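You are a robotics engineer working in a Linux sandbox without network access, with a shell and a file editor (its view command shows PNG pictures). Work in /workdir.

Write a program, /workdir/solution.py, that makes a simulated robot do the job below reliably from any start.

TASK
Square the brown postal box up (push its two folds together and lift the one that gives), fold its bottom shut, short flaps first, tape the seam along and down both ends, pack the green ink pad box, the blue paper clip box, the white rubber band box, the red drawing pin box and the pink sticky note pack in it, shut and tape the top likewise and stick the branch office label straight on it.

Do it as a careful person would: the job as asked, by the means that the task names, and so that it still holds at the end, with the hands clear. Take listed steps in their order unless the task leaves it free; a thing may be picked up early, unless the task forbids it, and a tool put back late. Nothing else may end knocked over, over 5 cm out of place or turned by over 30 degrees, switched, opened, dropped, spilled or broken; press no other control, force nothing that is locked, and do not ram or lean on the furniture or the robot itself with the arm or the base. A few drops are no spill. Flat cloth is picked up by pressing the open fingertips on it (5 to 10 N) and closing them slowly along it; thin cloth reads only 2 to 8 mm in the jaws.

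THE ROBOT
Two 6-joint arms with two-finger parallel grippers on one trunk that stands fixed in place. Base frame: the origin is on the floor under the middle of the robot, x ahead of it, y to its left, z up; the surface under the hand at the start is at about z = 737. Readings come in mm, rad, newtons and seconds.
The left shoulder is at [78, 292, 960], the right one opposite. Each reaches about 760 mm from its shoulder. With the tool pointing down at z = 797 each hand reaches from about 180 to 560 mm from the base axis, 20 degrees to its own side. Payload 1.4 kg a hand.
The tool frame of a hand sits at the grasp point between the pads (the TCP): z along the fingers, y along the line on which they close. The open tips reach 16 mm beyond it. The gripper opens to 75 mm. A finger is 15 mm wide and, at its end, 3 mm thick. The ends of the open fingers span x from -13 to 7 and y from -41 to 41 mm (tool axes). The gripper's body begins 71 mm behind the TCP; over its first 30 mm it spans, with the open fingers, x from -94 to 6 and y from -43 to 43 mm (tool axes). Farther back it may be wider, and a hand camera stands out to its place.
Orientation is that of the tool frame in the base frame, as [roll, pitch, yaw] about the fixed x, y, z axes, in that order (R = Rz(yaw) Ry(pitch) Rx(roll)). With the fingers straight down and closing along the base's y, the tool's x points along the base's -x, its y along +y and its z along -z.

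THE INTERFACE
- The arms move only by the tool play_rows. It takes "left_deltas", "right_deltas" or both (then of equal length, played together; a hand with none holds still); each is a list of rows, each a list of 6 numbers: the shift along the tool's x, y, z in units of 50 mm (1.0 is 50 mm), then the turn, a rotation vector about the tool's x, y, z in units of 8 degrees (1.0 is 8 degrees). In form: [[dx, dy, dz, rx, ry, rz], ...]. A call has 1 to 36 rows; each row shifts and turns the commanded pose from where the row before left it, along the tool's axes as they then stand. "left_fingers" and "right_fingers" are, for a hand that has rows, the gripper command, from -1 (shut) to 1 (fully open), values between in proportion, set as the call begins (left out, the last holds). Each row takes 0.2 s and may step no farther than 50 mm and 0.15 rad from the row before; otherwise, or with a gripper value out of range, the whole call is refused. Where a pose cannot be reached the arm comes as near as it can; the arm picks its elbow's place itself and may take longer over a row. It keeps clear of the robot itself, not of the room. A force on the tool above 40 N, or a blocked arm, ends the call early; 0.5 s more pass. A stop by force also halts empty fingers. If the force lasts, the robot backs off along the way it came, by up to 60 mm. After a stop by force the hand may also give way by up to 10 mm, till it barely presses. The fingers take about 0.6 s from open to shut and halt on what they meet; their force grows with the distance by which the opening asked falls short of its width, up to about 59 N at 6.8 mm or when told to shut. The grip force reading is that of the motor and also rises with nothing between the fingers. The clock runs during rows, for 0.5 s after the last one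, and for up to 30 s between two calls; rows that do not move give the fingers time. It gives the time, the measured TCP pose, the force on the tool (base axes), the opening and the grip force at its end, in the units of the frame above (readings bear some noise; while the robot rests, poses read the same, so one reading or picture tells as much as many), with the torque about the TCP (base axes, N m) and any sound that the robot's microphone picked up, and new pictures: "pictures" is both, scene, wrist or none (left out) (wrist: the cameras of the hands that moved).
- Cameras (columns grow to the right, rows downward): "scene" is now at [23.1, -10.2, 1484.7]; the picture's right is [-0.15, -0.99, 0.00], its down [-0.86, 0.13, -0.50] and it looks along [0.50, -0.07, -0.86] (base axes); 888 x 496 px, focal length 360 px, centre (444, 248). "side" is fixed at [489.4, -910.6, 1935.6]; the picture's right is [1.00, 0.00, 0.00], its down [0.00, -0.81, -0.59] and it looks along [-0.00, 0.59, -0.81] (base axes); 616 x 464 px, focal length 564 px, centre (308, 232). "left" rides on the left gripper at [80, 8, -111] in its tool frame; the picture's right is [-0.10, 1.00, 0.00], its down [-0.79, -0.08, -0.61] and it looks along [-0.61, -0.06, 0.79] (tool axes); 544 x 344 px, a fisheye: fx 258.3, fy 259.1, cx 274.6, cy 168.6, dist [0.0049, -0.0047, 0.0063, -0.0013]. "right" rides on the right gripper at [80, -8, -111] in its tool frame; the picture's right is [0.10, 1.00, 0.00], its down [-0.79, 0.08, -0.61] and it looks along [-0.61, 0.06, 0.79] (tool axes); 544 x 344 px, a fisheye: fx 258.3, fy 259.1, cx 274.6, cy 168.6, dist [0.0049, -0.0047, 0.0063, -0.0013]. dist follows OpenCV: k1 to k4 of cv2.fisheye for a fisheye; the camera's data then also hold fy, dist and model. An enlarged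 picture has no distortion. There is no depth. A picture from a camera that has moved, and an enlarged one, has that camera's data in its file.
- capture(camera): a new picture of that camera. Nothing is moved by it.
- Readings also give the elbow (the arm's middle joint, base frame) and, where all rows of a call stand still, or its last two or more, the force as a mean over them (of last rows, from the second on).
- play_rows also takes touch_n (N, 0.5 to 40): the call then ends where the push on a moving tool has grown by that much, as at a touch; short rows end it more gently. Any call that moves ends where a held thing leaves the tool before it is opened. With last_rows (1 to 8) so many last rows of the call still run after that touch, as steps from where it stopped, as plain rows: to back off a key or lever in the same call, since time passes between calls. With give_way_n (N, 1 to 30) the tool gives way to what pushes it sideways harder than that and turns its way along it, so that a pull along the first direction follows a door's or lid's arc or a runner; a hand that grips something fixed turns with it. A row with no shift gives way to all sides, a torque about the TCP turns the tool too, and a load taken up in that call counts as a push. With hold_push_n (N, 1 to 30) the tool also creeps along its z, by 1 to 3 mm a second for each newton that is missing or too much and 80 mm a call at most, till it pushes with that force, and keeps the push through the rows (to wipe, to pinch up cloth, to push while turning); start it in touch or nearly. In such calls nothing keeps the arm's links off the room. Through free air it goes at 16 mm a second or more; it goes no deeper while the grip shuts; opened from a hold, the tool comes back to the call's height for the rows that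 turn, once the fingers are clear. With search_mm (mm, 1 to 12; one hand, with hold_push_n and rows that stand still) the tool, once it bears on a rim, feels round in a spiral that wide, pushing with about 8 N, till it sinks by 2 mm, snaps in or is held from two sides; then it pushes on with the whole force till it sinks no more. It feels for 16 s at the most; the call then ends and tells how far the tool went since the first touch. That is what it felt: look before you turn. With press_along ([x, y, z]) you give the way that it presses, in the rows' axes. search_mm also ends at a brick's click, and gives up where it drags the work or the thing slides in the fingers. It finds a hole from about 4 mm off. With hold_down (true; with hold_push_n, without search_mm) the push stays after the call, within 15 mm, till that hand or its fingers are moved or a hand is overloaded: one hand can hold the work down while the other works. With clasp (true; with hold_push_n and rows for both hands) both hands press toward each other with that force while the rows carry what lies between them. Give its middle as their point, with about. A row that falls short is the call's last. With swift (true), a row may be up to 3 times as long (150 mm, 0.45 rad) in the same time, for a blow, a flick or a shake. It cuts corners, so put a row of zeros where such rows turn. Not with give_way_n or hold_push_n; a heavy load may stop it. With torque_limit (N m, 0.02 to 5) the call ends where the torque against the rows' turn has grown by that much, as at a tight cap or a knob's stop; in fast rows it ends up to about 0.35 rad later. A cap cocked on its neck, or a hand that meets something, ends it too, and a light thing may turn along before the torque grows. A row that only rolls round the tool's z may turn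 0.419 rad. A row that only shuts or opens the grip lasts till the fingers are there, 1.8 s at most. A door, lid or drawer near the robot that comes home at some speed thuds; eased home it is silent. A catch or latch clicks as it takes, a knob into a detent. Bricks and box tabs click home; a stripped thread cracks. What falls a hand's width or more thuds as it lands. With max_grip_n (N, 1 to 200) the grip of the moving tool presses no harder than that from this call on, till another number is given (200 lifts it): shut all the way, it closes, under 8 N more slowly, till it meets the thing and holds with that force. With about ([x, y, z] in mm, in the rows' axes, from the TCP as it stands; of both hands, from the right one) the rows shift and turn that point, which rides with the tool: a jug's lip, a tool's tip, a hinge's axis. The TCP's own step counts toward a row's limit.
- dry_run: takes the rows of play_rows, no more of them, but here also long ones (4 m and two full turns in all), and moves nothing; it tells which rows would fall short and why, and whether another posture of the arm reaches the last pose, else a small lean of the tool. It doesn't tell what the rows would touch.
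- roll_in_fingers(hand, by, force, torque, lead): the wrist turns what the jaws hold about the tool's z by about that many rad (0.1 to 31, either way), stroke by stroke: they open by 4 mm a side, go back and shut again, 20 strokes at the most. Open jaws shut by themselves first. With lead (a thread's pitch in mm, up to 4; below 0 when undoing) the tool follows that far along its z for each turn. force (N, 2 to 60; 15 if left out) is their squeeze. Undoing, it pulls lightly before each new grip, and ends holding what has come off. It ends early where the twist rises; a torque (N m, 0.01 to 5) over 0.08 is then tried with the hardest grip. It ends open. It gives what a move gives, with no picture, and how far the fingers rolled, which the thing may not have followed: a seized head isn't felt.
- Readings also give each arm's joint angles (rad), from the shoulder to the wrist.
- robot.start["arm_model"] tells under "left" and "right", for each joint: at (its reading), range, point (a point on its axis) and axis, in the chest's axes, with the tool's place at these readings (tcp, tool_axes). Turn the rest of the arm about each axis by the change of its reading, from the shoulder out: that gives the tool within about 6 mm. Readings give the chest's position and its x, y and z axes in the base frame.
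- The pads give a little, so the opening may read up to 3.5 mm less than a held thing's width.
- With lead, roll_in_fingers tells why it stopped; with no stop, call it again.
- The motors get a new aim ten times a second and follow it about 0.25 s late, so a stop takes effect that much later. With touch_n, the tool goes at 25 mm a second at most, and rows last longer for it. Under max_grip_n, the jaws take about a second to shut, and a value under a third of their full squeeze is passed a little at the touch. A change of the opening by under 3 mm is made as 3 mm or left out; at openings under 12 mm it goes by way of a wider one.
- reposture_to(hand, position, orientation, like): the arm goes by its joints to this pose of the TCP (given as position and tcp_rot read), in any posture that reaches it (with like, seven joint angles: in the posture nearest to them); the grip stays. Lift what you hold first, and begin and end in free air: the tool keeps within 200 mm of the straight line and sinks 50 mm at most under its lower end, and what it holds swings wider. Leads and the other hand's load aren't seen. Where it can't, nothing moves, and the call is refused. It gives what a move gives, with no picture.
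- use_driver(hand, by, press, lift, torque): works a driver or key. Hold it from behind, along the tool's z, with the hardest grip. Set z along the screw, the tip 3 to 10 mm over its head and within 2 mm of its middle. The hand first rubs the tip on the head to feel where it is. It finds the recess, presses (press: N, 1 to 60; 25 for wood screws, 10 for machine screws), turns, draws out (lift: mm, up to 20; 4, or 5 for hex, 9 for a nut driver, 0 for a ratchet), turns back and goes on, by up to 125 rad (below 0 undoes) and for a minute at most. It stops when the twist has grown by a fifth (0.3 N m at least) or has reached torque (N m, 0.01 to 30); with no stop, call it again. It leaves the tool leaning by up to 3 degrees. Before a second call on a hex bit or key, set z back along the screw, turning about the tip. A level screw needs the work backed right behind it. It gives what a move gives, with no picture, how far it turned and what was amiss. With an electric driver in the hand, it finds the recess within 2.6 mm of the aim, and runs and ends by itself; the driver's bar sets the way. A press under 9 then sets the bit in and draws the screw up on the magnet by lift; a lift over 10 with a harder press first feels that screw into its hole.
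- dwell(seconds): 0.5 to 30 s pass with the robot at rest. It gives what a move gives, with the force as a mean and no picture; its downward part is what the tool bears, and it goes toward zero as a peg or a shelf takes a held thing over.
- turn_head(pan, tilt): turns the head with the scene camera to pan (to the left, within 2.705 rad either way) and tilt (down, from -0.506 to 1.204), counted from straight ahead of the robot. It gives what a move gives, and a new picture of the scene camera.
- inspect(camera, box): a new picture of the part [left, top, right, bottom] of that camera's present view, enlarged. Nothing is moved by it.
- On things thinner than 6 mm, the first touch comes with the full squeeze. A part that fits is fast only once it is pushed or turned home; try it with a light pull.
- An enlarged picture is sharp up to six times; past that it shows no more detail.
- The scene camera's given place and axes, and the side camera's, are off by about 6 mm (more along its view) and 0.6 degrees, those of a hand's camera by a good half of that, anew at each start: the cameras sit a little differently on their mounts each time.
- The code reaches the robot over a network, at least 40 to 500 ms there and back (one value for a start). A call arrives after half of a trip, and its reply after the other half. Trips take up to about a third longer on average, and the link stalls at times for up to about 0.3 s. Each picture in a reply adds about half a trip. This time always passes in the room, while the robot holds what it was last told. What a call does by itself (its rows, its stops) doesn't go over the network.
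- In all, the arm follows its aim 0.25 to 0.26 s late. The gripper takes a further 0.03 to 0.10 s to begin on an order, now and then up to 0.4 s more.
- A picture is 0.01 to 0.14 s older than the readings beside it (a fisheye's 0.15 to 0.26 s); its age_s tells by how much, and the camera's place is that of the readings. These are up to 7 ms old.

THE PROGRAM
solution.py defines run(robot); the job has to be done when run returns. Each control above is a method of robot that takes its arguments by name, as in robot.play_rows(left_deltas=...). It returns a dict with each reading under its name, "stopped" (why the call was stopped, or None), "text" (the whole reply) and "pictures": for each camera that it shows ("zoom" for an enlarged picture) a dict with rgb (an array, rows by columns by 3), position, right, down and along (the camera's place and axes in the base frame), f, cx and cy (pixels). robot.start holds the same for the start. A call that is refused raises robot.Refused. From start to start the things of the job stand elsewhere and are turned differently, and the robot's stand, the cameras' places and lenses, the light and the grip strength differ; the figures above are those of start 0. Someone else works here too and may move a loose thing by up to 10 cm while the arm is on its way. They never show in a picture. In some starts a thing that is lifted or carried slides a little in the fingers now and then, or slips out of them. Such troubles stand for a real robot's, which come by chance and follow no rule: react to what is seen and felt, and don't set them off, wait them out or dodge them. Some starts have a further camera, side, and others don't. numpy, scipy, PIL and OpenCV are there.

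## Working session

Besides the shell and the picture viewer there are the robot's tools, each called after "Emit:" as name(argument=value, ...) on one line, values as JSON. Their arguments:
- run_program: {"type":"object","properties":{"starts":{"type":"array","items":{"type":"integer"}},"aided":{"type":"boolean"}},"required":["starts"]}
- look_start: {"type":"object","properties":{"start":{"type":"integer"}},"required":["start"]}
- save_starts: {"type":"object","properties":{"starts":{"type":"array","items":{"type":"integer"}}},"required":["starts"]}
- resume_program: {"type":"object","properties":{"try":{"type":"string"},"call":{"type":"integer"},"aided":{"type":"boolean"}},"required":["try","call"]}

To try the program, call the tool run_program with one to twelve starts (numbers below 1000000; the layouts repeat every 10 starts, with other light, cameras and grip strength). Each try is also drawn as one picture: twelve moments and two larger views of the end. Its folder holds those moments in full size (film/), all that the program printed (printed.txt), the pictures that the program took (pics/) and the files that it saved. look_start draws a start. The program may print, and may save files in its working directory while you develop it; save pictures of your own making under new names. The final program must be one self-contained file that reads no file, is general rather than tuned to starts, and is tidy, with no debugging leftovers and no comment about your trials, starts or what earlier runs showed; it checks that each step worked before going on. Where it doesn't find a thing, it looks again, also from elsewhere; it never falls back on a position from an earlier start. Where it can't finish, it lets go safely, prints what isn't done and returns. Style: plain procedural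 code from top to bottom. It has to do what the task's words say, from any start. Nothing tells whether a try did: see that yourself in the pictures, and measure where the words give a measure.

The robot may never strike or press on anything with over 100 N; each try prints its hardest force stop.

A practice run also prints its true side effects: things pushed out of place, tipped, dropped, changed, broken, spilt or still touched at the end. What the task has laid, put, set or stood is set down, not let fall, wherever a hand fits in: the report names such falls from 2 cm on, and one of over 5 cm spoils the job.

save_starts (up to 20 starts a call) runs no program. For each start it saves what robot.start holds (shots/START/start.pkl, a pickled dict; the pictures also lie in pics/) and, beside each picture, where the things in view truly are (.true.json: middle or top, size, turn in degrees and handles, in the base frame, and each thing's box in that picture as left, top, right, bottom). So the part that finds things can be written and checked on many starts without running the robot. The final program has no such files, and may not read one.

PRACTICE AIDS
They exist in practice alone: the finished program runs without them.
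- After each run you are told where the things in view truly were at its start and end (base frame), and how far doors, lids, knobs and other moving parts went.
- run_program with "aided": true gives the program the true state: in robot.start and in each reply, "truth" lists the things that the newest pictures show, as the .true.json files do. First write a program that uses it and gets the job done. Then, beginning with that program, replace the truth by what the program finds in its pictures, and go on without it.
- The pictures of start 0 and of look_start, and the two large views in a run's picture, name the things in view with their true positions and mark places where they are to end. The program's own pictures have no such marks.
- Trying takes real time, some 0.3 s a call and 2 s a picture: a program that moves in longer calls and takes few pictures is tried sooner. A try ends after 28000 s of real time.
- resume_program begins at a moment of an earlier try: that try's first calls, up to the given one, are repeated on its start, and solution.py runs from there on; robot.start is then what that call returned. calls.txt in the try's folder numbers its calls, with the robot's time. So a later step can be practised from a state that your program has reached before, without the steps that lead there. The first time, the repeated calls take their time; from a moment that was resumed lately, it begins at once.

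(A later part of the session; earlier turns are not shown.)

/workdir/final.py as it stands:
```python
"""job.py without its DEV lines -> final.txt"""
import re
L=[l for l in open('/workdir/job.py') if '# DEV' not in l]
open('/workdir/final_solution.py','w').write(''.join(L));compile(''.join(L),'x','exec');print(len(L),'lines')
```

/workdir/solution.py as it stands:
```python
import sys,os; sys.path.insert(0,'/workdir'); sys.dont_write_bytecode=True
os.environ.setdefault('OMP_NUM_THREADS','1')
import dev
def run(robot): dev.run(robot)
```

```bash
cd /workdir && python3 final.py && cp final_solution.py solution.py && wc -l solution.py && head -50 solution.py && grep -n "DEV\|import dev\|open(" solution.py
```

```text
2516 lines
2516 solution.py
"""Squares up a flat postal box, shuts and tapes its bottom, packs it, shuts and tapes its top and labels it.

Lengths are in mm, angles in degrees and forces in N. Places are in the base frame unless told otherwise.
"""
import contextlib
import itertools
import re
from collections import namedtuple
from types import SimpleNamespace

import cv2
import numpy as np
from scipy.spatial.transform import Rotation

S = SimpleNamespace()  # all that is known about the robot and the room during a run


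class Failed(Exception):
    """A step of the job did not work."""


class Strayed(Failed):
    """An arm has left its path without meeting anything."""


# ---------------------------------------------------------------- geometry

X, Y, Z = np.eye(3)
NIL = np.zeros(3)


def vec(*values):
    return np.array(values, float)


def cos(angle):
    return np.cos(np.radians(angle))


def sin(angle):
    return np.sin(np.radians(angle))


def atan2(y, x):
    return np.degrees(np.arctan2(y, x))


def wrap(angle, period=360):
    return (angle + period / 2) % period - period / 2

1283:def stands_open():
1294:        if stands_open():
```

Emit:
run_program(starts=[202,203,204,205,206,207,208,209])

```text
start 202: the program ran to its end; ended at 1364 s after 476 calls; force stops 1, the hardest at 40 N; side effects: none; picture: runs/137_start202/film.png
truly, at the start (base frame, mm): green ink pad box middle [392.0, 503.0, 753.0], turned -75.0 degrees; brown postal box inside top [412.0, 206.0, 812.0], turned -76.0 degrees; blue paper clip box middle [286.0, 475.0, 755.0], turned -75.0 degrees; white rubber band box middle [481.0, 433.0, 757.0], turned -75.0 degrees; red drawing pin box middle [305.0, 387.0, 756.0], turned -75.0 degrees; pink sticky note pack middle [390.0, 409.0, 758.0], turned -75.0 degrees; branch office label middle [580.0, -300.0, 809.0], turned -52.0 degrees; goods board middle [382.0, 454.0, 738.0], turned -75.0 degrees; brown postal box back bottom flap middle [405.0, 50.0, 745.0], turned to 0.0 degrees (shut 90.0, open 0.0); brown postal box right bottom flap middle [417.0, 16.0, 738.0], turned to -0.0 degrees (shut 90.0, open 0.0); brown postal box front bottom flap middle [369.0, 195.0, 735.0], turned to 0.0 degrees (shut 90.0, open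 0.0); brown postal box left bottom flap middle [364.0, 230.0, 742.0], turned to 0.0 degrees (shut 90.0, open 0.0); brown postal box back wall middle [486.0, 70.0, 745.0], turned to 178.0 degrees (shut 90.0, open 0.0); brown postal box right wall middle [495.0, 35.0, 738.0], turned to 2.0 degrees (shut 90.0, open 0.0); brown postal box left wall middle [442.0, 249.0, 742.0], turned to 2.0 degrees (shut 90.0, open 0.0); brown postal box left top flap middle [519.0, 269.0, 742.0], turned to 0.0 degrees (shut 90.0, open 0.0)
truly, at the end (base frame, mm): brown postal box middle [540.0, 174.0, 781.0], turned -39.0 degrees; brown postal box inside top [491.0, 115.0, 742.0], turned -39.0 degrees; blue paper clip box middle [476.0, 91.0, 752.0], turned -133.0 degrees; white rubber band box middle [559.0, 99.0, 756.0], turned -131.0 degrees; red drawing pin box middle [506.0, 146.0, 753.0], turned -130.0 degrees; pink sticky note pack middle [523.0, 44.0, 757.0], turned -129.0 degrees; branch office label middle [513.0, 139.0, 829.0], turned 51.0 degrees; brown postal box left top flap middle [434.0, 162.0, 823.0], turned to 89.9 degrees (shut 90.0, open 0.0); brown postal box left wall middle [405.0, 186.0, 781.0], turned to 89.6 degrees (shut 90.0, open 0.0); brown postal box front top flap middle [515.0, 145.0, 827.0], turned to 90.2 degrees (shut 90.0, open 0.0); brown postal box back top flap middle [467.0, 85.0, 827.0], turned to 90.2 degrees (shut 90.0, open 0.0); goods board middle [382.0, 454.0, 738.0], turned -75.0 degrees; brown postal box left bottom flap middle [434.0, 162.0, 739.0], turned to 89.7 degrees (shut 90.0, open 0.0); brown postal box back wall middle [443.0, 55.0, 781.0], turned to 90.4 degrees (shut 90.0, open 0.0); brown postal box front bottom flap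 middle [515.0, 145.0, 735.0], turned to 90.0 degrees (shut 90.0, open 0.0); brown postal box right top flap middle [548.0, 68.0, 823.0], turned to 89.9 degrees (shut 90.0, open 0.0)
truly, parts that move: brown postal box back bottom flap turns from 90 (shut) to 0 (open) degrees: 0 at the start, -11.7 to 90.1 on the way, 90 at the end; brown postal box right bottom flap turns from 90 (shut) to 0 (open) degrees: -0 at the start, -0 to 110 on the way, 89.7 at the end; brown postal box front bottom flap turns from 90 (shut) to 0 (open) degrees: 0 at the start, -1.1 to 90.3 on the way, 90 at the end; brown postal box left bottom flap turns from 90 (shut) to 0 (open) degrees: 0 at the start, 0 to 115.4 on the way, 89.7 at the end; brown postal box back wall turns from 90 (shut) to 0 (open) degrees: 178 at the start, 45 to 178 on the way, 90.4 at the end; brown postal box right wall turns from 90 (shut) to 0 (open) degrees: 2 at the start, 2 to 135 on the way, 89.6 at the end; brown postal box left wall turns from 90 (shut) to 0 (open) degrees: 2 at the start, 2 to 135 on the way, 89.6 at the end; brown postal box left top flap turns from 90 (shut) to 0 (open) degrees: 0 at the start, 0 to 114.5 on the way, 89.9 at the end
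Trouble with squaring the box up: stopped in row 12 (right hand): the force on the tool passed its limit at 40 N (the readings are from after the stop); the commanded pose is now the measured one.
The parcel is packed, taped and labelled.

start 203: the program ran to its end; ended at 1475 s after 483 calls; force stops 0; side effects: none; picture: runs/137_start203/film.png
truly, at the start (base frame, mm): green ink pad box middle [517.0, 435.0, 754.0], turned -92.0 degrees; brown postal box inside top [455.0, 154.0, 814.0], turned -102.0 degrees; blue paper clip box middle [407.0, 438.0, 756.0], turned -92.0 degrees; white rubber band box middle [582.0, 343.0, 758.0], turned -92.0 degrees; red drawing pin box middle [400.0, 348.0, 757.0], turned -92.0 degrees; pink sticky note pack middle [488.0, 346.0, 759.0], turned -92.0 degrees; branch office label middle [406.0, -366.0, 811.0], turned -100.0 degrees; brown postal box back bottom flap middle [381.0, 16.0, 746.0], turned to 0.0 degrees (shut 90.0, open 0.0); brown postal box right bottom flap middle [377.0, -19.0, 740.0], turned to -0.0 degrees (shut 90.0, open 0.0); brown postal box left bottom flap middle [423.0, 196.0, 744.0], turned to 0.0 degrees (shut 90.0, open 0.0); brown postal box right wall middle [455.0, -36.0, 740.0], turned to 2.0 degrees (shut 90.0, open 0.0); brown postal box back wall middle [463.0, -1.0, 746.0], turned to 178.0 degrees (shut 90.0, open 0.0); brown postal box front bottom flap middle [412.0, 163.0, 737.0], turned to 0.0 degrees (shut 90.0, open 0.0); goods board middle [493.0, 391.0, 739.0], turned -92.0 degrees; brown postal box left wall middle [501.0, 180.0, 744.0], turned to 2.0 degrees (shut 90.0, open 0.0); red tape gun middle [464.0, -211.0, 764.0], turned -3.0 degrees
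truly, at the end (base frame, mm): brown postal box middle [506.0, 145.0, 783.0], turned -23.0 degrees; green ink pad box middle [536.0, 74.0, 783.0], turned -112.0 degrees; brown postal box inside top [477.0, 74.0, 743.0], turned -23.0 degrees; blue paper clip box middle [463.0, 41.0, 754.0], turned -111.0 degrees; white rubber band box middle [545.0, 80.0, 758.0], turned -114.0 degrees; red drawing pin box middle [481.0, 108.0, 755.0], turned -111.0 degrees; pink sticky note pack middle [524.0, 19.0, 759.0], turned -113.0 degrees; branch office label middle [491.0, 102.0, 830.0], turned -114.0 degrees; label feeder middle [432.0, -371.0, 773.0], turned -100.0 degrees; brown postal box left top flap middle [408.0, 102.0, 825.0], turned to 89.9 degrees (shut 90.0, open 0.0); brown postal box left wall middle [373.0, 117.0, 783.0], turned to 90.2 degrees (shut 90.0, open 0.0); brown postal box front top flap middle [492.0, 109.0, 828.0], turned to 90.2 degrees (shut 90.0, open 0.0); goods board middle [493.0, 391.0, 739.0], turned -92.0 degrees; brown postal box left bottom flap middle [408.0, 102.0, 741.0], turned to 89.7 degrees (shut 90.0, open 0.0); red tape gun middle [470.0, -213.0, 764.0], turned -3.0 degrees; brown postal box back top flap middle [461.0, 38.0, 828.0], turned to 90.2 degrees (shut 90.0, open 0.0)
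truly, parts that move: brown postal box back bottom flap turns from 90 (shut) to 0 (open) degrees: 0 at the start, -6.6 to 90.1 on the way, 90 at the end; brown postal box right bottom flap turns from 90 (shut) to 0 (open) degrees: -0 at the start, -0 to 109.4 on the way, 89.7 at the end; brown postal box left bottom flap turns from 90 (shut) to 0 (open) degrees: 0 at the start, 0 to 110.5 on the way, 89.7 at the end; brown postal box right wall turns from 90 (shut) to 0 (open) degrees: 2 at the start, 2 to 135 on the way, 90.2 at the end; brown postal box back wall turns from 90 (shut) to 0 (open) degrees: 178 at the start, 45 to 178 on the way, 89.8 at the end; brown postal box front bottom flap turns from 90 (shut) to 0 (open) degrees: 0 at the start, -0.9 to 90.3 on the way, 90 at the end; brown postal box left wall turns from 90 (shut) to 0 (open) degrees: 2 at the start, 2 to 135 on the way, 90.2 at the end; brown postal box back top flap turns from 90 (shut) to 0 (open) degrees: 0 at the start, -1.5 to 90.3 on the way, 90.2 at the end
Trouble with packing thing 1 of 5: the pink sticky note pack has been moved.
The parcel is packed, taped and labelled.

start 204: the program ran to its end; ended at 1816 s after 605 calls; force stops 0; side effects: none; picture: runs/137_start204/film.png
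truly, at the start (base frame, mm): green ink pad box middle [468.0, 528.0, 765.0], turned -76.0 degrees; brown postal box inside top [504.0, 235.0, 825.0], turned -80.0 degrees; blue paper clip box middle [361.0, 502.0, 767.0], turned -76.0 degrees; white rubber band box middle [555.0, 457.0, 769.0], turned -76.0 degrees; red drawing pin box middle [378.0, 414.0, 768.0], turned -76.0 degrees; pink sticky note pack middle [463.0, 435.0, 770.0], turned -76.0 degrees; branch office label middle [691.0, -254.0, 822.0], turned -83.0 degrees; brown postal box back bottom flap middle [485.0, 80.0, 757.0], turned to 0.0 degrees (shut 90.0, open 0.0); brown postal box right bottom flap middle [495.0, 46.0, 751.0], turned to -0.0 degrees (shut 90.0, open 0.0); brown postal box front bottom flap middle [461.0, 228.0, 748.0], turned to 0.0 degrees (shut 90.0, open 0.0); brown postal box left bottom flap middle [459.0, 263.0, 755.0], turned to 0.0 degrees (shut 90.0, open 0.0); brown postal box back wall middle [568.0, 94.0, 757.0], turned to 178.0 degrees (shut 90.0, open 0.0); goods board middle [457.0, 480.0, 750.0], turned -76.0 degrees; brown postal box left wall middle [537.0, 277.0, 755.0], turned to 2.0 degrees (shut 90.0, open 0.0); red tape gun middle [603.0, -110.0, 775.0], turned 15.0 degrees; brown postal box back top flap middle [651.0, 108.0, 757.0], turned to 0.0 degrees (shut 90.0, open 0.0)
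truly, at the end (base frame, mm): brown postal box middle [550.0, 153.0, 794.0], turned -26.0 degrees; green ink pad box middle [575.0, 80.0, 794.0], turned -116.0 degrees; brown postal box inside top [517.0, 84.0, 754.0], turned -26.0 degrees; blue paper clip box middle [502.0, 52.0, 765.0], turned -114.0 degrees; white rubber band box middle [588.0, 81.0, 769.0], turned -115.0 degrees; red drawing pin box middle [444.0, 466.0, 776.0], turned -111.0 degrees; branch office label middle [532.0, 110.0, 841.0], turned -117.0 degrees; brown postal box left top flap middle [451.0, 117.0, 836.0], turned to 89.9 degrees (shut 90.0, open 0.0); brown postal box left wall middle [416.0, 133.0, 794.0], turned to 89.6 degrees (shut 90.0, open 0.0); brown postal box front top flap middle [533.0, 119.0, 839.0], turned to 90.2 degrees (shut 90.0, open 0.0); brown postal box left bottom flap middle [451.0, 117.0, 752.0], turned to 89.7 degrees (shut 90.0, open 0.0); goods board middle [457.0, 480.0, 750.0], turned -76.0 degrees; brown postal box back top flap middle [500.0, 49.0, 839.0], turned to 90.2 degrees (shut 90.0, open 0.0); brown postal box front bottom flap middle [533.0, 119.0, 748.0], turned to 90.0 degrees (shut 90.0, open 0.0); brown postal box back wall middle [484.0, 15.0, 794.0], turned to 90.4 degrees (shut 90.0, open 0.0); brown postal box right top flap middle [583.0, 52.0, 836.0], turned to 89.9 degrees (shut 90.0, open 0.0)
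truly, parts that move: brown postal box back bottom flap turns from 90 (shut) to 0 (open) degrees: 0 at the start, -12.5 to 90.2 on the way, 90 at the end; brown postal box right bottom flap turns from 90 (shut) to 0 (open) degrees: -0 at the start, -0 to 108.8 on the way, 89.7 at the end; brown postal box front bottom flap turns from 90 (shut) to 0 (open) degrees: 0 at the start, -0.9 to 90.3 on the way, 90 at the end; brown postal box left bottom flap turns from 90 (shut) to 0 (open) degrees: 0 at the start, 0 to 114.7 on the way, 89.7 at the end; brown postal box back wall turns from 90 (shut) to 0 (open) degrees: 178 at the start, 45 to 178 on the way, 90.4 at the end; brown postal box left wall turns from 90 (shut) to 0 (open) degrees: 2 at the start, 2 to 135 on the way, 89.6 at the end; brown postal box back top flap turns from 90 (shut) to 0 (open) degrees: 0 at the start, -0.9 to 90.3 on the way, 90.2 at the end; brown postal box front top flap turns from 90 (shut) to 0 (open) degrees: 0 at the start, 0 to 90.3 on the way, 90.2 at the end
Trouble with packing thing 3 of 5: stopped in row 5 (left hand): the held thing left the tool; the commanded pose is now the measured one.
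Trouble with packing thing 4 of 5: stopped in row 6 (left hand): the held thing left the tool; the commanded pose is now the measured one.
Trouble with packing thing 4 of 5: the red drawing pin box was not found.
Trouble with packing thing 4 of 5: the red drawing pin box was not found.
Trouble with packing thing 4 of 5: the red drawing pin box was not found.
Trouble with packing thing 4 of 5: the red drawing pin box was not found.
Trouble with packing thing 4 of 5: the red drawing pin box was not found.
The parcel is packed, taped and labelled.

start 205: the program ran to its end; ended at 1530 s after 524 calls; force stops 0; side effects: none; picture: runs/137_start205/film.png
truly, at the start (base frame, mm): brown postal box middle [392.0, 127.0, 740.0], turned -83.0 degrees; green ink pad box middle [379.0, 445.0, 757.0], turned -88.0 degrees; brown postal box inside top [353.0, 123.0, 816.0], turned -83.0 degrees; blue paper clip box middle [269.0, 441.0, 759.0], turned -88.0 degrees; white rubber band box middle [450.0, 357.0, 761.0], turned -88.0 degrees; red drawing pin box middle [268.0, 351.0, 760.0], turned -88.0 degrees; pink sticky note pack middle [356.0, 354.0, 762.0], turned -88.0 degrees; branch office label middle [471.0, -401.0, 813.0], turned -57.0 degrees; brown postal box back bottom flap middle [326.0, -31.0, 749.0], turned to 0.0 degrees (shut 90.0, open 0.0); goods board middle [358.0, 399.0, 742.0], turned -88.0 degrees; brown postal box right bottom flap middle [334.0, -66.0, 742.0], turned to -0.0 degrees (shut 90.0, open 0.0); brown postal box front bottom flap middle [309.0, 118.0, 740.0], turned to 0.0 degrees (shut 90.0, open 0.0); brown postal box back wall middle [409.0, -22.0, 749.0], turned to 178.0 degrees (shut 90.0, open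 0.0); brown postal box left bottom flap middle [309.0, 153.0, 746.0], turned to 0.0 degrees (shut 90.0, open 0.0); brown postal box right wall middle [413.0, -57.0, 742.0], turned to 2.0 degrees (shut 90.0, open 0.0); brown postal box left wall middle [388.0, 162.0, 746.0], turned to 2.0 degrees (shut 90.0, open 0.0)
truly, at the end (base frame, mm): brown postal box middle [496.0, 128.0, 785.0], turned -36.0 degrees; brown postal box inside top [451.0, 66.0, 746.0], turned -36.0 degrees; blue paper clip box middle [432.0, 37.0, 756.0], turned -125.0 degrees; white rubber band box middle [518.0, 53.0, 760.0], turned -125.0 degrees; red drawing pin box middle [460.0, 98.0, 757.0], turned -125.0 degrees; branch office label middle [473.0, 87.0, 833.0], turned 52.0 degrees; brown postal box left top flap middle [392.0, 109.0, 827.0], turned to 89.9 degrees (shut 90.0, open 0.0); brown postal box left wall middle [361.0, 131.0, 785.0], turned to 89.6 degrees (shut 90.0, open 0.0); goods board middle [358.0, 399.0, 742.0], turned -88.0 degrees; brown postal box front top flap middle [474.0, 97.0, 831.0], turned to 90.2 degrees (shut 90.0, open 0.0); label feeder middle [493.0, -387.0, 775.0], turned -57.0 degrees; red tape gun middle [408.0, -233.0, 767.0], turned 5.0 degrees; brown postal box left bottom flap middle [392.0, 109.0, 743.0], turned to 89.7 degrees (shut 90.0, open 0.0); brown postal box back top flap middle [430.0, 34.0, 831.0], turned to 90.2 degrees (shut 90.0, open 0.0); brown postal box front bottom flap middle [474.0, 97.0, 740.0], turned to 90.0 degrees (shut 90.0, open 0.0); brown postal box back wall middle [407.0, 3.0, 785.0], turned to 90.4 degrees (shut 90.0, open 0.0)
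truly, parts that move: brown postal box back bottom flap turns from 90 (shut) to 0 (open) degrees: 0 at the start, -14.4 to 90.1 on the way, 90 at the end; brown postal box right bottom flap turns from 90 (shut) to 0 (open) degrees: -0 at the start, -0 to 108.9 on the way, 89.7 at the end; brown postal box front bottom flap turns from 90 (shut) to 0 (open) degrees: 0 at the start, -0.7 to 90.3 on the way, 90 at the end; brown postal box back wall turns from 90 (shut) to 0 (open) degrees: 178 at the start, 45 to 178 on the way, 90.4 at the end; brown postal box left bottom flap turns from 90 (shut) to 0 (open) degrees: 0 at the start, 0 to 109.9 on the way, 89.7 at the end; brown postal box right wall turns from 90 (shut) to 0 (open) degrees: 2 at the start, 2 to 135 on the way, 89.6 at the end; brown postal box left wall turns from 90 (shut) to 0 (open) degrees: 2 at the start, 2 to 135 on the way, 89.6 at the end; brown postal box left top flap turns from 90 (shut) to 0 (open) degrees: 0 at the start, 0 to 109.6 on the way, 89.9 at the end
Trouble with laying the label on: the box did not come along.
Trouble with laying the label on: the box did not come along.
The parcel is packed, taped and labelled.

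start 206: the program ran to its end; ended at 545 s after 207 calls; force stops 0; side effects: none; picture: runs/137_start206/film.png
truly, at the start (base frame, mm): green ink pad box middle [482.0, 236.0, 759.0], turned 87.0 degrees; brown postal box inside top [413.0, 27.0, 819.0], turned -87.0 degrees; blue paper clip box middle [592.0, 231.0, 761.0], turned 87.0 degrees; white rubber band box middle [418.0, 329.0, 763.0], turned 87.0 degrees; red drawing pin box middle [600.0, 321.0, 762.0], turned 87.0 degrees; pink sticky note pack middle [512.0, 325.0, 764.0], turned 87.0 degrees; branch office label middle [492.0, -503.0, 816.0], turned -90.0 degrees; brown postal box back bottom flap middle [377.0, -125.0, 751.0], turned to 0.0 degrees (shut 90.0, open 0.0); brown postal box right bottom flap middle [383.0, -160.0, 745.0], turned to -0.0 degrees (shut 90.0, open 0.0); brown postal box back wall middle [461.0, -120.0, 751.0], turned to 178.0 degrees (shut 90.0, open 0.0); brown postal box front bottom flap middle [369.0, 25.0, 742.0], turned to 0.0 degrees (shut 90.0, open 0.0); brown postal box right wall middle [463.0, -156.0, 745.0], turned to 2.0 degrees (shut 90.0, open 0.0); brown postal box left bottom flap middle [371.0, 60.0, 749.0], turned to 0.0 degrees (shut 90.0, open 0.0); brown postal box left wall middle [451.0, 64.0, 749.0], turned to 2.0 degrees (shut 90.0, open 0.0); brown postal box back top flap middle [545.0, -116.0, 751.0], turned to 0.0 degrees (shut 90.0, open 0.0); brown postal box right top flap middle [543.0, -151.0, 745.0], turned to -0.0 degrees (shut 90.0, open 0.0)
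truly, at the end (base frame, mm): brown postal box middle [458.0, 64.0, 742.0], turned -87.0 degrees; green ink pad box middle [482.0, 236.0, 759.0], turned 87.0 degrees; brown postal box inside top [418.0, 62.0, 819.0], turned -87.0 degrees; blue paper clip box middle [592.0, 231.0, 761.0], turned 87.0 degrees; white rubber band box middle [418.0, 329.0, 763.0], turned 87.0 degrees; red drawing pin box middle [600.0, 321.0, 762.0], turned 87.0 degrees; pink sticky note pack middle [512.0, 325.0, 764.0], turned 87.0 degrees; branch office label middle [492.0, -503.0, 816.0], turned -90.0 degrees; red tape gun middle [447.0, -337.0, 769.0], turned 2.0 degrees; brown postal box left bottom flap middle [376.0, 97.0, 760.0], turned to 0.1 degrees (shut 90.0, open 0.0); goods board middle [506.0, 280.0, 744.0], turned 87.0 degrees; label feeder middle [518.0, -503.0, 778.0], turned -90.0 degrees; brown postal box left wall middle [456.0, 100.0, 760.0], turned to 10.5 degrees (shut 90.0, open 0.0); brown postal box right bottom flap middle [386.0, -124.0, 756.0], turned to -0.1 degrees (shut 90.0, open 0.0); brown postal box front bottom flap middle [374.0, 60.0, 742.0], turned to 0.5 degrees (shut 90.0, open 0.0); brown postal box back bottom flap middle [381.0, -87.0, 773.0], turned to 0.2 degrees (shut 90.0, open 0.0)
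truly, parts that move: brown postal box back bottom flap turns from 90 (shut) to 0 (open) degrees: 0 at the start, 0 to 0.2 on the way, 0.2 at the end; brown postal box right bottom flap turns from 90 (shut) to 0 (open) degrees: -0 at the start, -0.1 to -0 on the way, -0.1 at the end; brown postal box back wall turns from 90 (shut) to 0 (open) degrees: 178 at the start, 81.7 to 178 on the way, 169.5 at the end; brown postal box front bottom flap turns from 90 (shut) to 0 (open) degrees: 0 at the start, 0 to 1 on the way, 0.5 at the end; brown postal box right wall turns from 90 (shut) to 0 (open) degrees: 2 at the start, 2 to 98.3 on the way, 10.5 at the end; brown postal box left bottom flap turns from 90 (shut) to 0 (open) degrees: 0 at the start, 0 to 0.1 on the way, 0.1 at the end; brown postal box left wall turns from 90 (shut) to 0 (open) degrees: 2 at the start, 2 to 98.3 on the way, 10.5 at the end; brown postal box back top flap turns from 90 (shut) to 0 (open) degrees: 0 at the start, 0 to 0.2 on the way, 0.2 at the end
Trouble with squaring the box up: the box did not come along.
Trouble with squaring the box up: the box did not come along.
Trouble with squaring the box up: the box did not come along.
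Trouble with squaring the box up: the box did not come along.
Trouble with squaring the box up: the box did not come along.
Trouble with squaring the box up: the box did not come along.
Trouble with squaring the box up: the box did not come along.
Trouble with squaring the box up: the box did not come along.
Trouble with squaring the box up: the box did not come along.
Not done: squaring the box up; standing it bottom up; creasing the right bottom flap; creasing the left bottom flap; folding the near bottom flap; folding the far bottom flap; turning the box for taping its bottom; taping the bottom; turning the box over; setting it for packing; packing thing 1 of 5; packing thing 2 of 5; packing thing 3 of 5; packing thing 4 of 5; packing thing 5 of 5; creasing the right top flap; creasing the left top flap; folding the near top flap; folding the far top flap; turning the box for taping its top; taping the top; putting the tape gun back; laying the label on; pressing the label down.

start 207: the program ran to its end; ended at 1362 s after 481 calls; force stops 0; side effects: none; picture: runs/137_start207/film.png
truly, at the start (base frame, mm): brown postal box middle [460.0, 14.0, 750.0], turned -105.0 degrees; green ink pad box middle [502.0, 312.0, 768.0], turned -99.0 degrees; brown postal box inside top [422.0, 24.0, 827.0], turned -105.0 degrees; blue paper clip box middle [393.0, 330.0, 770.0], turned -99.0 degrees; white rubber band box middle [555.0, 213.0, 772.0], turned -99.0 degrees; red drawing pin box middle [375.0, 241.0, 771.0], turned -99.0 degrees; pink sticky note pack middle [462.0, 228.0, 773.0], turned -99.0 degrees; branch office label middle [343.0, -509.0, 824.0], turned -75.0 degrees; brown postal box back bottom flap middle [339.0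, -108.0, 759.0], turned to 0.0 degrees (shut 90.0, open 0.0); brown postal box right bottom flap middle [334.0, -143.0, 753.0], turned to -0.0 degrees (shut 90.0, open 0.0); brown postal box front bottom flap middle [379.0, 36.0, 750.0], turned to 0.0 degrees (shut 90.0, open 0.0); brown postal box left bottom flap middle [392.0, 69.0, 757.0], turned to 0.0 degrees (shut 90.0, open 0.0); brown postal box back wall middle [420.0, -131.0, 759.0], turned to 178.0 degrees (shut 90.0, open 0.0); brown postal box right wall middle [411.0, -165.0, 753.0], turned to 2.0 degrees (shut 90.0, open 0.0); brown postal box left wall middle [469.0, 48.0, 757.0], turned to 2.0 degrees (shut 90.0, open 0.0); goods board middle [473.0, 271.0, 753.0], turned -99.0 degrees
truly, at the end (base frame, mm): brown postal box middle [529.0, 11.0, 796.0], turned -59.0 degrees; green ink pad box middle [512.0, -65.0, 797.0], turned -148.0 degrees; brown postal box inside top [463.0, -29.0, 756.0], turned -59.0 degrees; white rubber band box middle [523.0, -72.0, 771.0], turned -150.0 degrees; red drawing pin box middle [483.0, -5.0, 768.0], turned -148.0 degrees; pink sticky note pack middle [468.0, -109.0, 772.0], turned -149.0 degrees; branch office label middle [500.0, -22.0, 844.0], turned 32.0 degrees; red tape gun middle [369.0, -331.0, 778.0], turned -10.0 degrees; label feeder middle [368.0, -502.0, 786.0], turned -75.0 degrees; goods board middle [473.0, 271.0, 753.0], turned -99.0 degrees; brown postal box left wall middle [407.0, 65.0, 796.0], turned to 87.6 degrees (shut 90.0, open 0.0); brown postal box left top flap middle [428.0, 33.0, 838.0], turned to 89.8 degrees (shut 90.0, open 0.0); brown postal box back wall middle [400.0, -73.0, 796.0], turned to 92.4 degrees (shut 90.0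, open 0.0); brown postal box back top flap middle [433.0, -54.0, 842.0], turned to 90.1 degrees (shut 90.0, open 0.0); brown postal box right top flap middle [501.0, -95.0, 838.0], turned to 89.8 degrees (shut 90.0, open 0.0); brown postal box left bottom flap middle [428.0, 33.0, 754.0], turned to 89.7 degrees (shut 90.0, open 0.0)
truly, parts that move: brown postal box back bottom flap turns from 90 (shut) to 0 (open) degrees: 0 at the start, -14.9 to 90.3 on the way, 90 at the end; brown postal box right bottom flap turns from 90 (shut) to 0 (open) degrees: -0 at the start, -0 to 109.4 on the way, 89.7 at the end; brown postal box front bottom flap turns from 90 (shut) to 0 (open) degrees: 0 at the start, -0.9 to 90.3 on the way, 90 at the end; brown postal box left bottom flap turns from 90 (shut) to 0 (open) degrees: 0 at the start, 0 to 110 on the way, 89.7 at the end; brown postal box back wall turns from 90 (shut) to 0 (open) degrees: 178 at the start, 45 to 178 on the way, 92.4 at the end; brown postal box right wall turns from 90 (shut) to 0 (open) degrees: 2 at the start, 2 to 135 on the way, 87.6 at the end; brown postal box left wall turns from 90 (shut) to 0 (open) degrees: 2 at the start, 2 to 135 on the way, 87.6 at the end; brown postal box back top flap turns from 90 (shut) to 0 (open) degrees: 0 at the start, -1.3 to 90.3 on the way, 90.1 at the end
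The parcel is packed, taped and labelled.

start 208: the program ran to its end; ended at 1600 s after 554 calls; force stops 0; side effects: none; picture: runs/137_start208/film.png
truly, at the start (base frame, mm): green ink pad box middle [530.0, 268.0, 754.0], turned -100.0 degrees; brown postal box inside top [448.0, -5.0, 813.0], turned -111.0 degrees; blue paper clip box middle [422.0, 288.0, 756.0], turned -100.0 degrees; white rubber band box middle [580.0, 167.0, 758.0], turned -100.0 degrees; red drawing pin box middle [401.0, 200.0, 757.0], turned -100.0 degrees; pink sticky note pack middle [488.0, 184.0, 759.0], turned -100.0 degrees; branch office label middle [320.0, -496.0, 810.0], turned -99.0 degrees; brown postal box back bottom flap middle [353.0, -130.0, 746.0], turned to 0.0 degrees (shut 90.0, open 0.0); brown postal box right bottom flap middle [345.0, -164.0, 739.0], turned to -0.0 degrees (shut 90.0, open 0.0); brown postal box back wall middle [432.0, -159.0, 746.0], turned to 178.0 degrees (shut 90.0, open 0.0); brown postal box left bottom flap middle [423.0, 42.0, 743.0], turned to 0.0 degrees (shut 90.0, open 0.0); brown postal box front bottom flap middle [407.0, 11.0, 737.0], turned to 0.0 degrees (shut 90.0, open 0.0); goods board middle [500.0, 228.0, 739.0], turned -100.0 degrees; brown postal box back top flap middle [510.0, -189.0, 746.0], turned to 0.0 degrees (shut 90.0, open 0.0); brown postal box left wall middle [498.0, 14.0, 743.0], turned to 2.0 degrees (shut 90.0, open 0.0); red tape gun middle [381.0, -359.0, 764.0], turned -10.0 degrees
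truly, at the end (base frame, mm): brown postal box middle [526.0, -55.0, 782.0], turned -68.0 degrees; green ink pad box middle [499.0, -127.0, 783.0], turned -157.0 degrees; brown postal box inside top [455.0, -83.0, 743.0], turned -68.0 degrees; blue paper clip box middle [428.0, -98.0, 753.0], turned -156.0 degrees; white rubber band box middle [508.0, -128.0, 757.0], turned -153.0 degrees; red drawing pin box middle [479.0, -68.0, 768.0], turned -158.0 degrees; pink sticky note pack middle [447.0, -160.0, 758.0], turned -158.0 degrees; branch office label middle [489.0, -82.0, 830.0], turned 22.0 degrees; red tape gun middle [384.0, -367.0, 764.0], turned -14.0 degrees; label feeder middle [346.0, -500.0, 772.0], turned -99.0 degrees; brown postal box right top flap middle [483.0, -155.0, 824.0], turned to 89.8 degrees (shut 90.0, open 0.0); brown postal box back top flap middle [422.0, -103.0, 828.0], turned to 90.1 degrees (shut 90.0, open 0.0); goods board middle [505.0, 268.0, 739.0], turned -106.0 degrees; brown postal box back wall middle [386.0, -118.0, 782.0], turned to 92.3 degrees (shut 90.0, open 0.0); brown postal box right wall middle [498.0, -190.0, 782.0], turned to 87.7 degrees (shut 90.0, open 0.0); brown postal box left wall middle [414.0, 18.0, 782.0], turned to 87.7 degrees (shut 90.0, open 0.0)
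truly, parts that move: brown postal box back bottom flap turns from 90 (shut) to 0 (open) degrees: 0 at the start, -12.7 to 90.2 on the way, 90 at the end; brown postal box right bottom flap turns from 90 (shut) to 0 (open) degrees: -0 at the start, -0 to 109.3 on the way, 89.7 at the end; brown postal box back wall turns from 90 (shut) to 0 (open) degrees: 178 at the start, 45 to 178 on the way, 92.3 at the end; brown postal box left bottom flap turns from 90 (shut) to 0 (open) degrees: 0 at the start, 0 to 110.1 on the way, 89.7 at the end; brown postal box front bottom flap turns from 90 (shut) to 0 (open) degrees: 0 at the start, -0.8 to 90.3 on the way, 90 at the end; brown postal box back top flap turns from 90 (shut) to 0 (open) degrees: 0 at the start, -1.1 to 90.3 on the way, 90.1 at the end; brown postal box left wall turns from 90 (shut) to 0 (open) degrees: 2 at the start, 2 to 135 on the way, 87.7 at the end; brown postal box front top flap turns from 90 (shut) to 0 (open) degrees: 0 at the start, -14.1 to 90.2 on the way, 90.1 at the end
Trouble with packing thing 1 of 5: the pink sticky note pack has been moved.
Trouble with packing thing 2 of 5: the white rubber band box has been moved.
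Trouble with packing thing 3 of 5: the blue paper clip box has been moved.
Trouble with packing thing 4 of 5: the red drawing pin box has been moved.
Trouble with packing thing 5 of 5: the green ink pad box has been moved.
The parcel is packed, taped and labelled.

start 209: the program ran to its end; ended at 1659 s after 583 calls; force stops 1, the hardest at 40 N; side effects: none; picture: runs/137_start209/film.png
truly, at the start (base frame, mm): green ink pad box middle [562.0, 263.0, 750.0], turned -100.0 degrees; brown postal box inside top [446.0, -40.0, 809.0], turned -94.0 degrees; blue paper clip box middle [453.0, 282.0, 752.0], turned -100.0 degrees; white rubber band box middle [614.0, 163.0, 754.0], turned -100.0 degrees; red drawing pin box middle [434.0, 194.0, 753.0], turned -100.0 degrees; pink sticky note pack middle [521.0, 179.0, 755.0], turned -100.0 degrees; branch office label middle [451.0, -566.0, 806.0], turned -80.0 degrees; brown postal box front bottom flap middle [402.0, -37.0, 732.0], turned to 0.0 degrees (shut 90.0, open 0.0); brown postal box back bottom flap middle [393.0, -187.0, 742.0], turned to 0.0 degrees (shut 90.0, open 0.0); brown postal box left bottom flap middle [408.0, -3.0, 739.0], turned to 0.0 degrees (shut 90.0, open 0.0); brown postal box right bottom flap middle [394.0, -222.0, 735.0], turned to -0.0 degrees (shut 90.0, open 0.0); brown postal box back wall middle [476.0, -192.0, 742.0], turned to 178.0 degrees (shut 90.0, open 0.0); brown postal box left wall middle [488.0, -8.0, 739.0], turned to 2.0 degrees (shut 90.0, open 0.0); brown postal box right wall middle [474.0, -228.0, 735.0], turned to 2.0 degrees (shut 90.0, open 0.0); brown postal box front top flap middle [570.0, -48.0, 732.0], turned to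 0.0 degrees (shut 90.0, open 0.0); brown postal box left top flap middle [568.0, -13.0, 739.0], turned to 0.0 degrees (shut 90.0, open 0.0)
truly, at the end (base frame, mm): brown postal box middle [544.0, 43.0, 778.0], turned -36.0 degrees; brown postal box inside top [498.0, -19.0, 739.0], turned -36.0 degrees; blue paper clip box middle [483.0, -43.0, 749.0], turned -127.0 degrees; white rubber band box middle [570.0, -32.0, 753.0], turned -131.0 degrees; branch office label middle [523.0, 7.0, 826.0], turned 51.0 degrees; red tape gun middle [445.0, -393.0, 760.0], turned -9.0 degrees; brown postal box left wall middle [407.0, 47.0, 778.0], turned to 90.7 degrees (shut 90.0, open 0.0); brown postal box left top flap middle [438.0, 25.0, 820.0], turned to 89.8 degrees (shut 90.0, open 0.0); label feeder middle [477.0, -562.0, 768.0], turned -80.0 degrees; goods board middle [533.0, 223.0, 735.0], turned -100.0 degrees; brown postal box back wall middle [451.0, -80.0, 778.0], turned to 89.3 degrees (shut 90.0, open 0.0); brown postal box back top flap middle [474.0, -49.0, 824.0], turned to 90.1 degrees (shut 90.0, open 0.0); brown postal box front top flap middle [521.0, 12.0, 824.0], turned to 90.1 degrees (shut 90.0, open 0.0); brown postal box left bottom flap middle [438.0, 25.0, 736.0], turned to 89.7 degrees (shut 90.0, open 0.0)
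truly, parts that move: brown postal box front bottom flap turns from 90 (shut) to 0 (open) degrees: 0 at the start, -1 to 90.3 on the way, 90 at the end; brown postal box back bottom flap turns from 90 (shut) to 0 (open) degrees: 0 at the start, -12.7 to 90.3 on the way, 90 at the end; brown postal box left bottom flap turns from 90 (shut) to 0 (open) degrees: 0 at the start, 0 to 110.8 on the way, 89.7 at the end; brown postal box right bottom flap turns from 90 (shut) to 0 (open) degrees: -0 at the start, -0 to 125.6 on the way, 89.7 at the end; brown postal box back wall turns from 90 (shut) to 0 (open) degrees: 178 at the start, 45 to 178 on the way, 89.3 at the end; brown postal box left wall turns from 90 (shut) to 0 (open) degrees: 2 at the start, 2 to 135 on the way, 90.7 at the end; brown postal box right wall turns from 90 (shut) to 0 (open) degrees: 2 at the start, 2 to 135 on the way, 90.7 at the end; brown postal box front top flap turns from 90 (shut) to 0 (open) degrees: 0 at the start, -5.7 to 90.1 on the way, 90.1 at the end
Trouble with squaring the box up: stopped in row 12 (right hand): the force on the tool passed its limit at 40 N (the readings are from after the stop); the commanded pose is now the measured one.
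Trouble with folding the far bottom flap: the long flap did not stay down.
Trouble with taping the bottom: the tape gun's roller has left its way.
Trouble with taping the bottom: the tape gun's roller has left its way.
Trouble with packing thing 4 of 5: the fingers missed the red drawing pin box.
Trouble with packing thing 4 of 5: the red drawing pin box has been moved.
Trouble with creasing the right top flap: the short flap did not fold.
The parcel is packed, taped and labelled.
```

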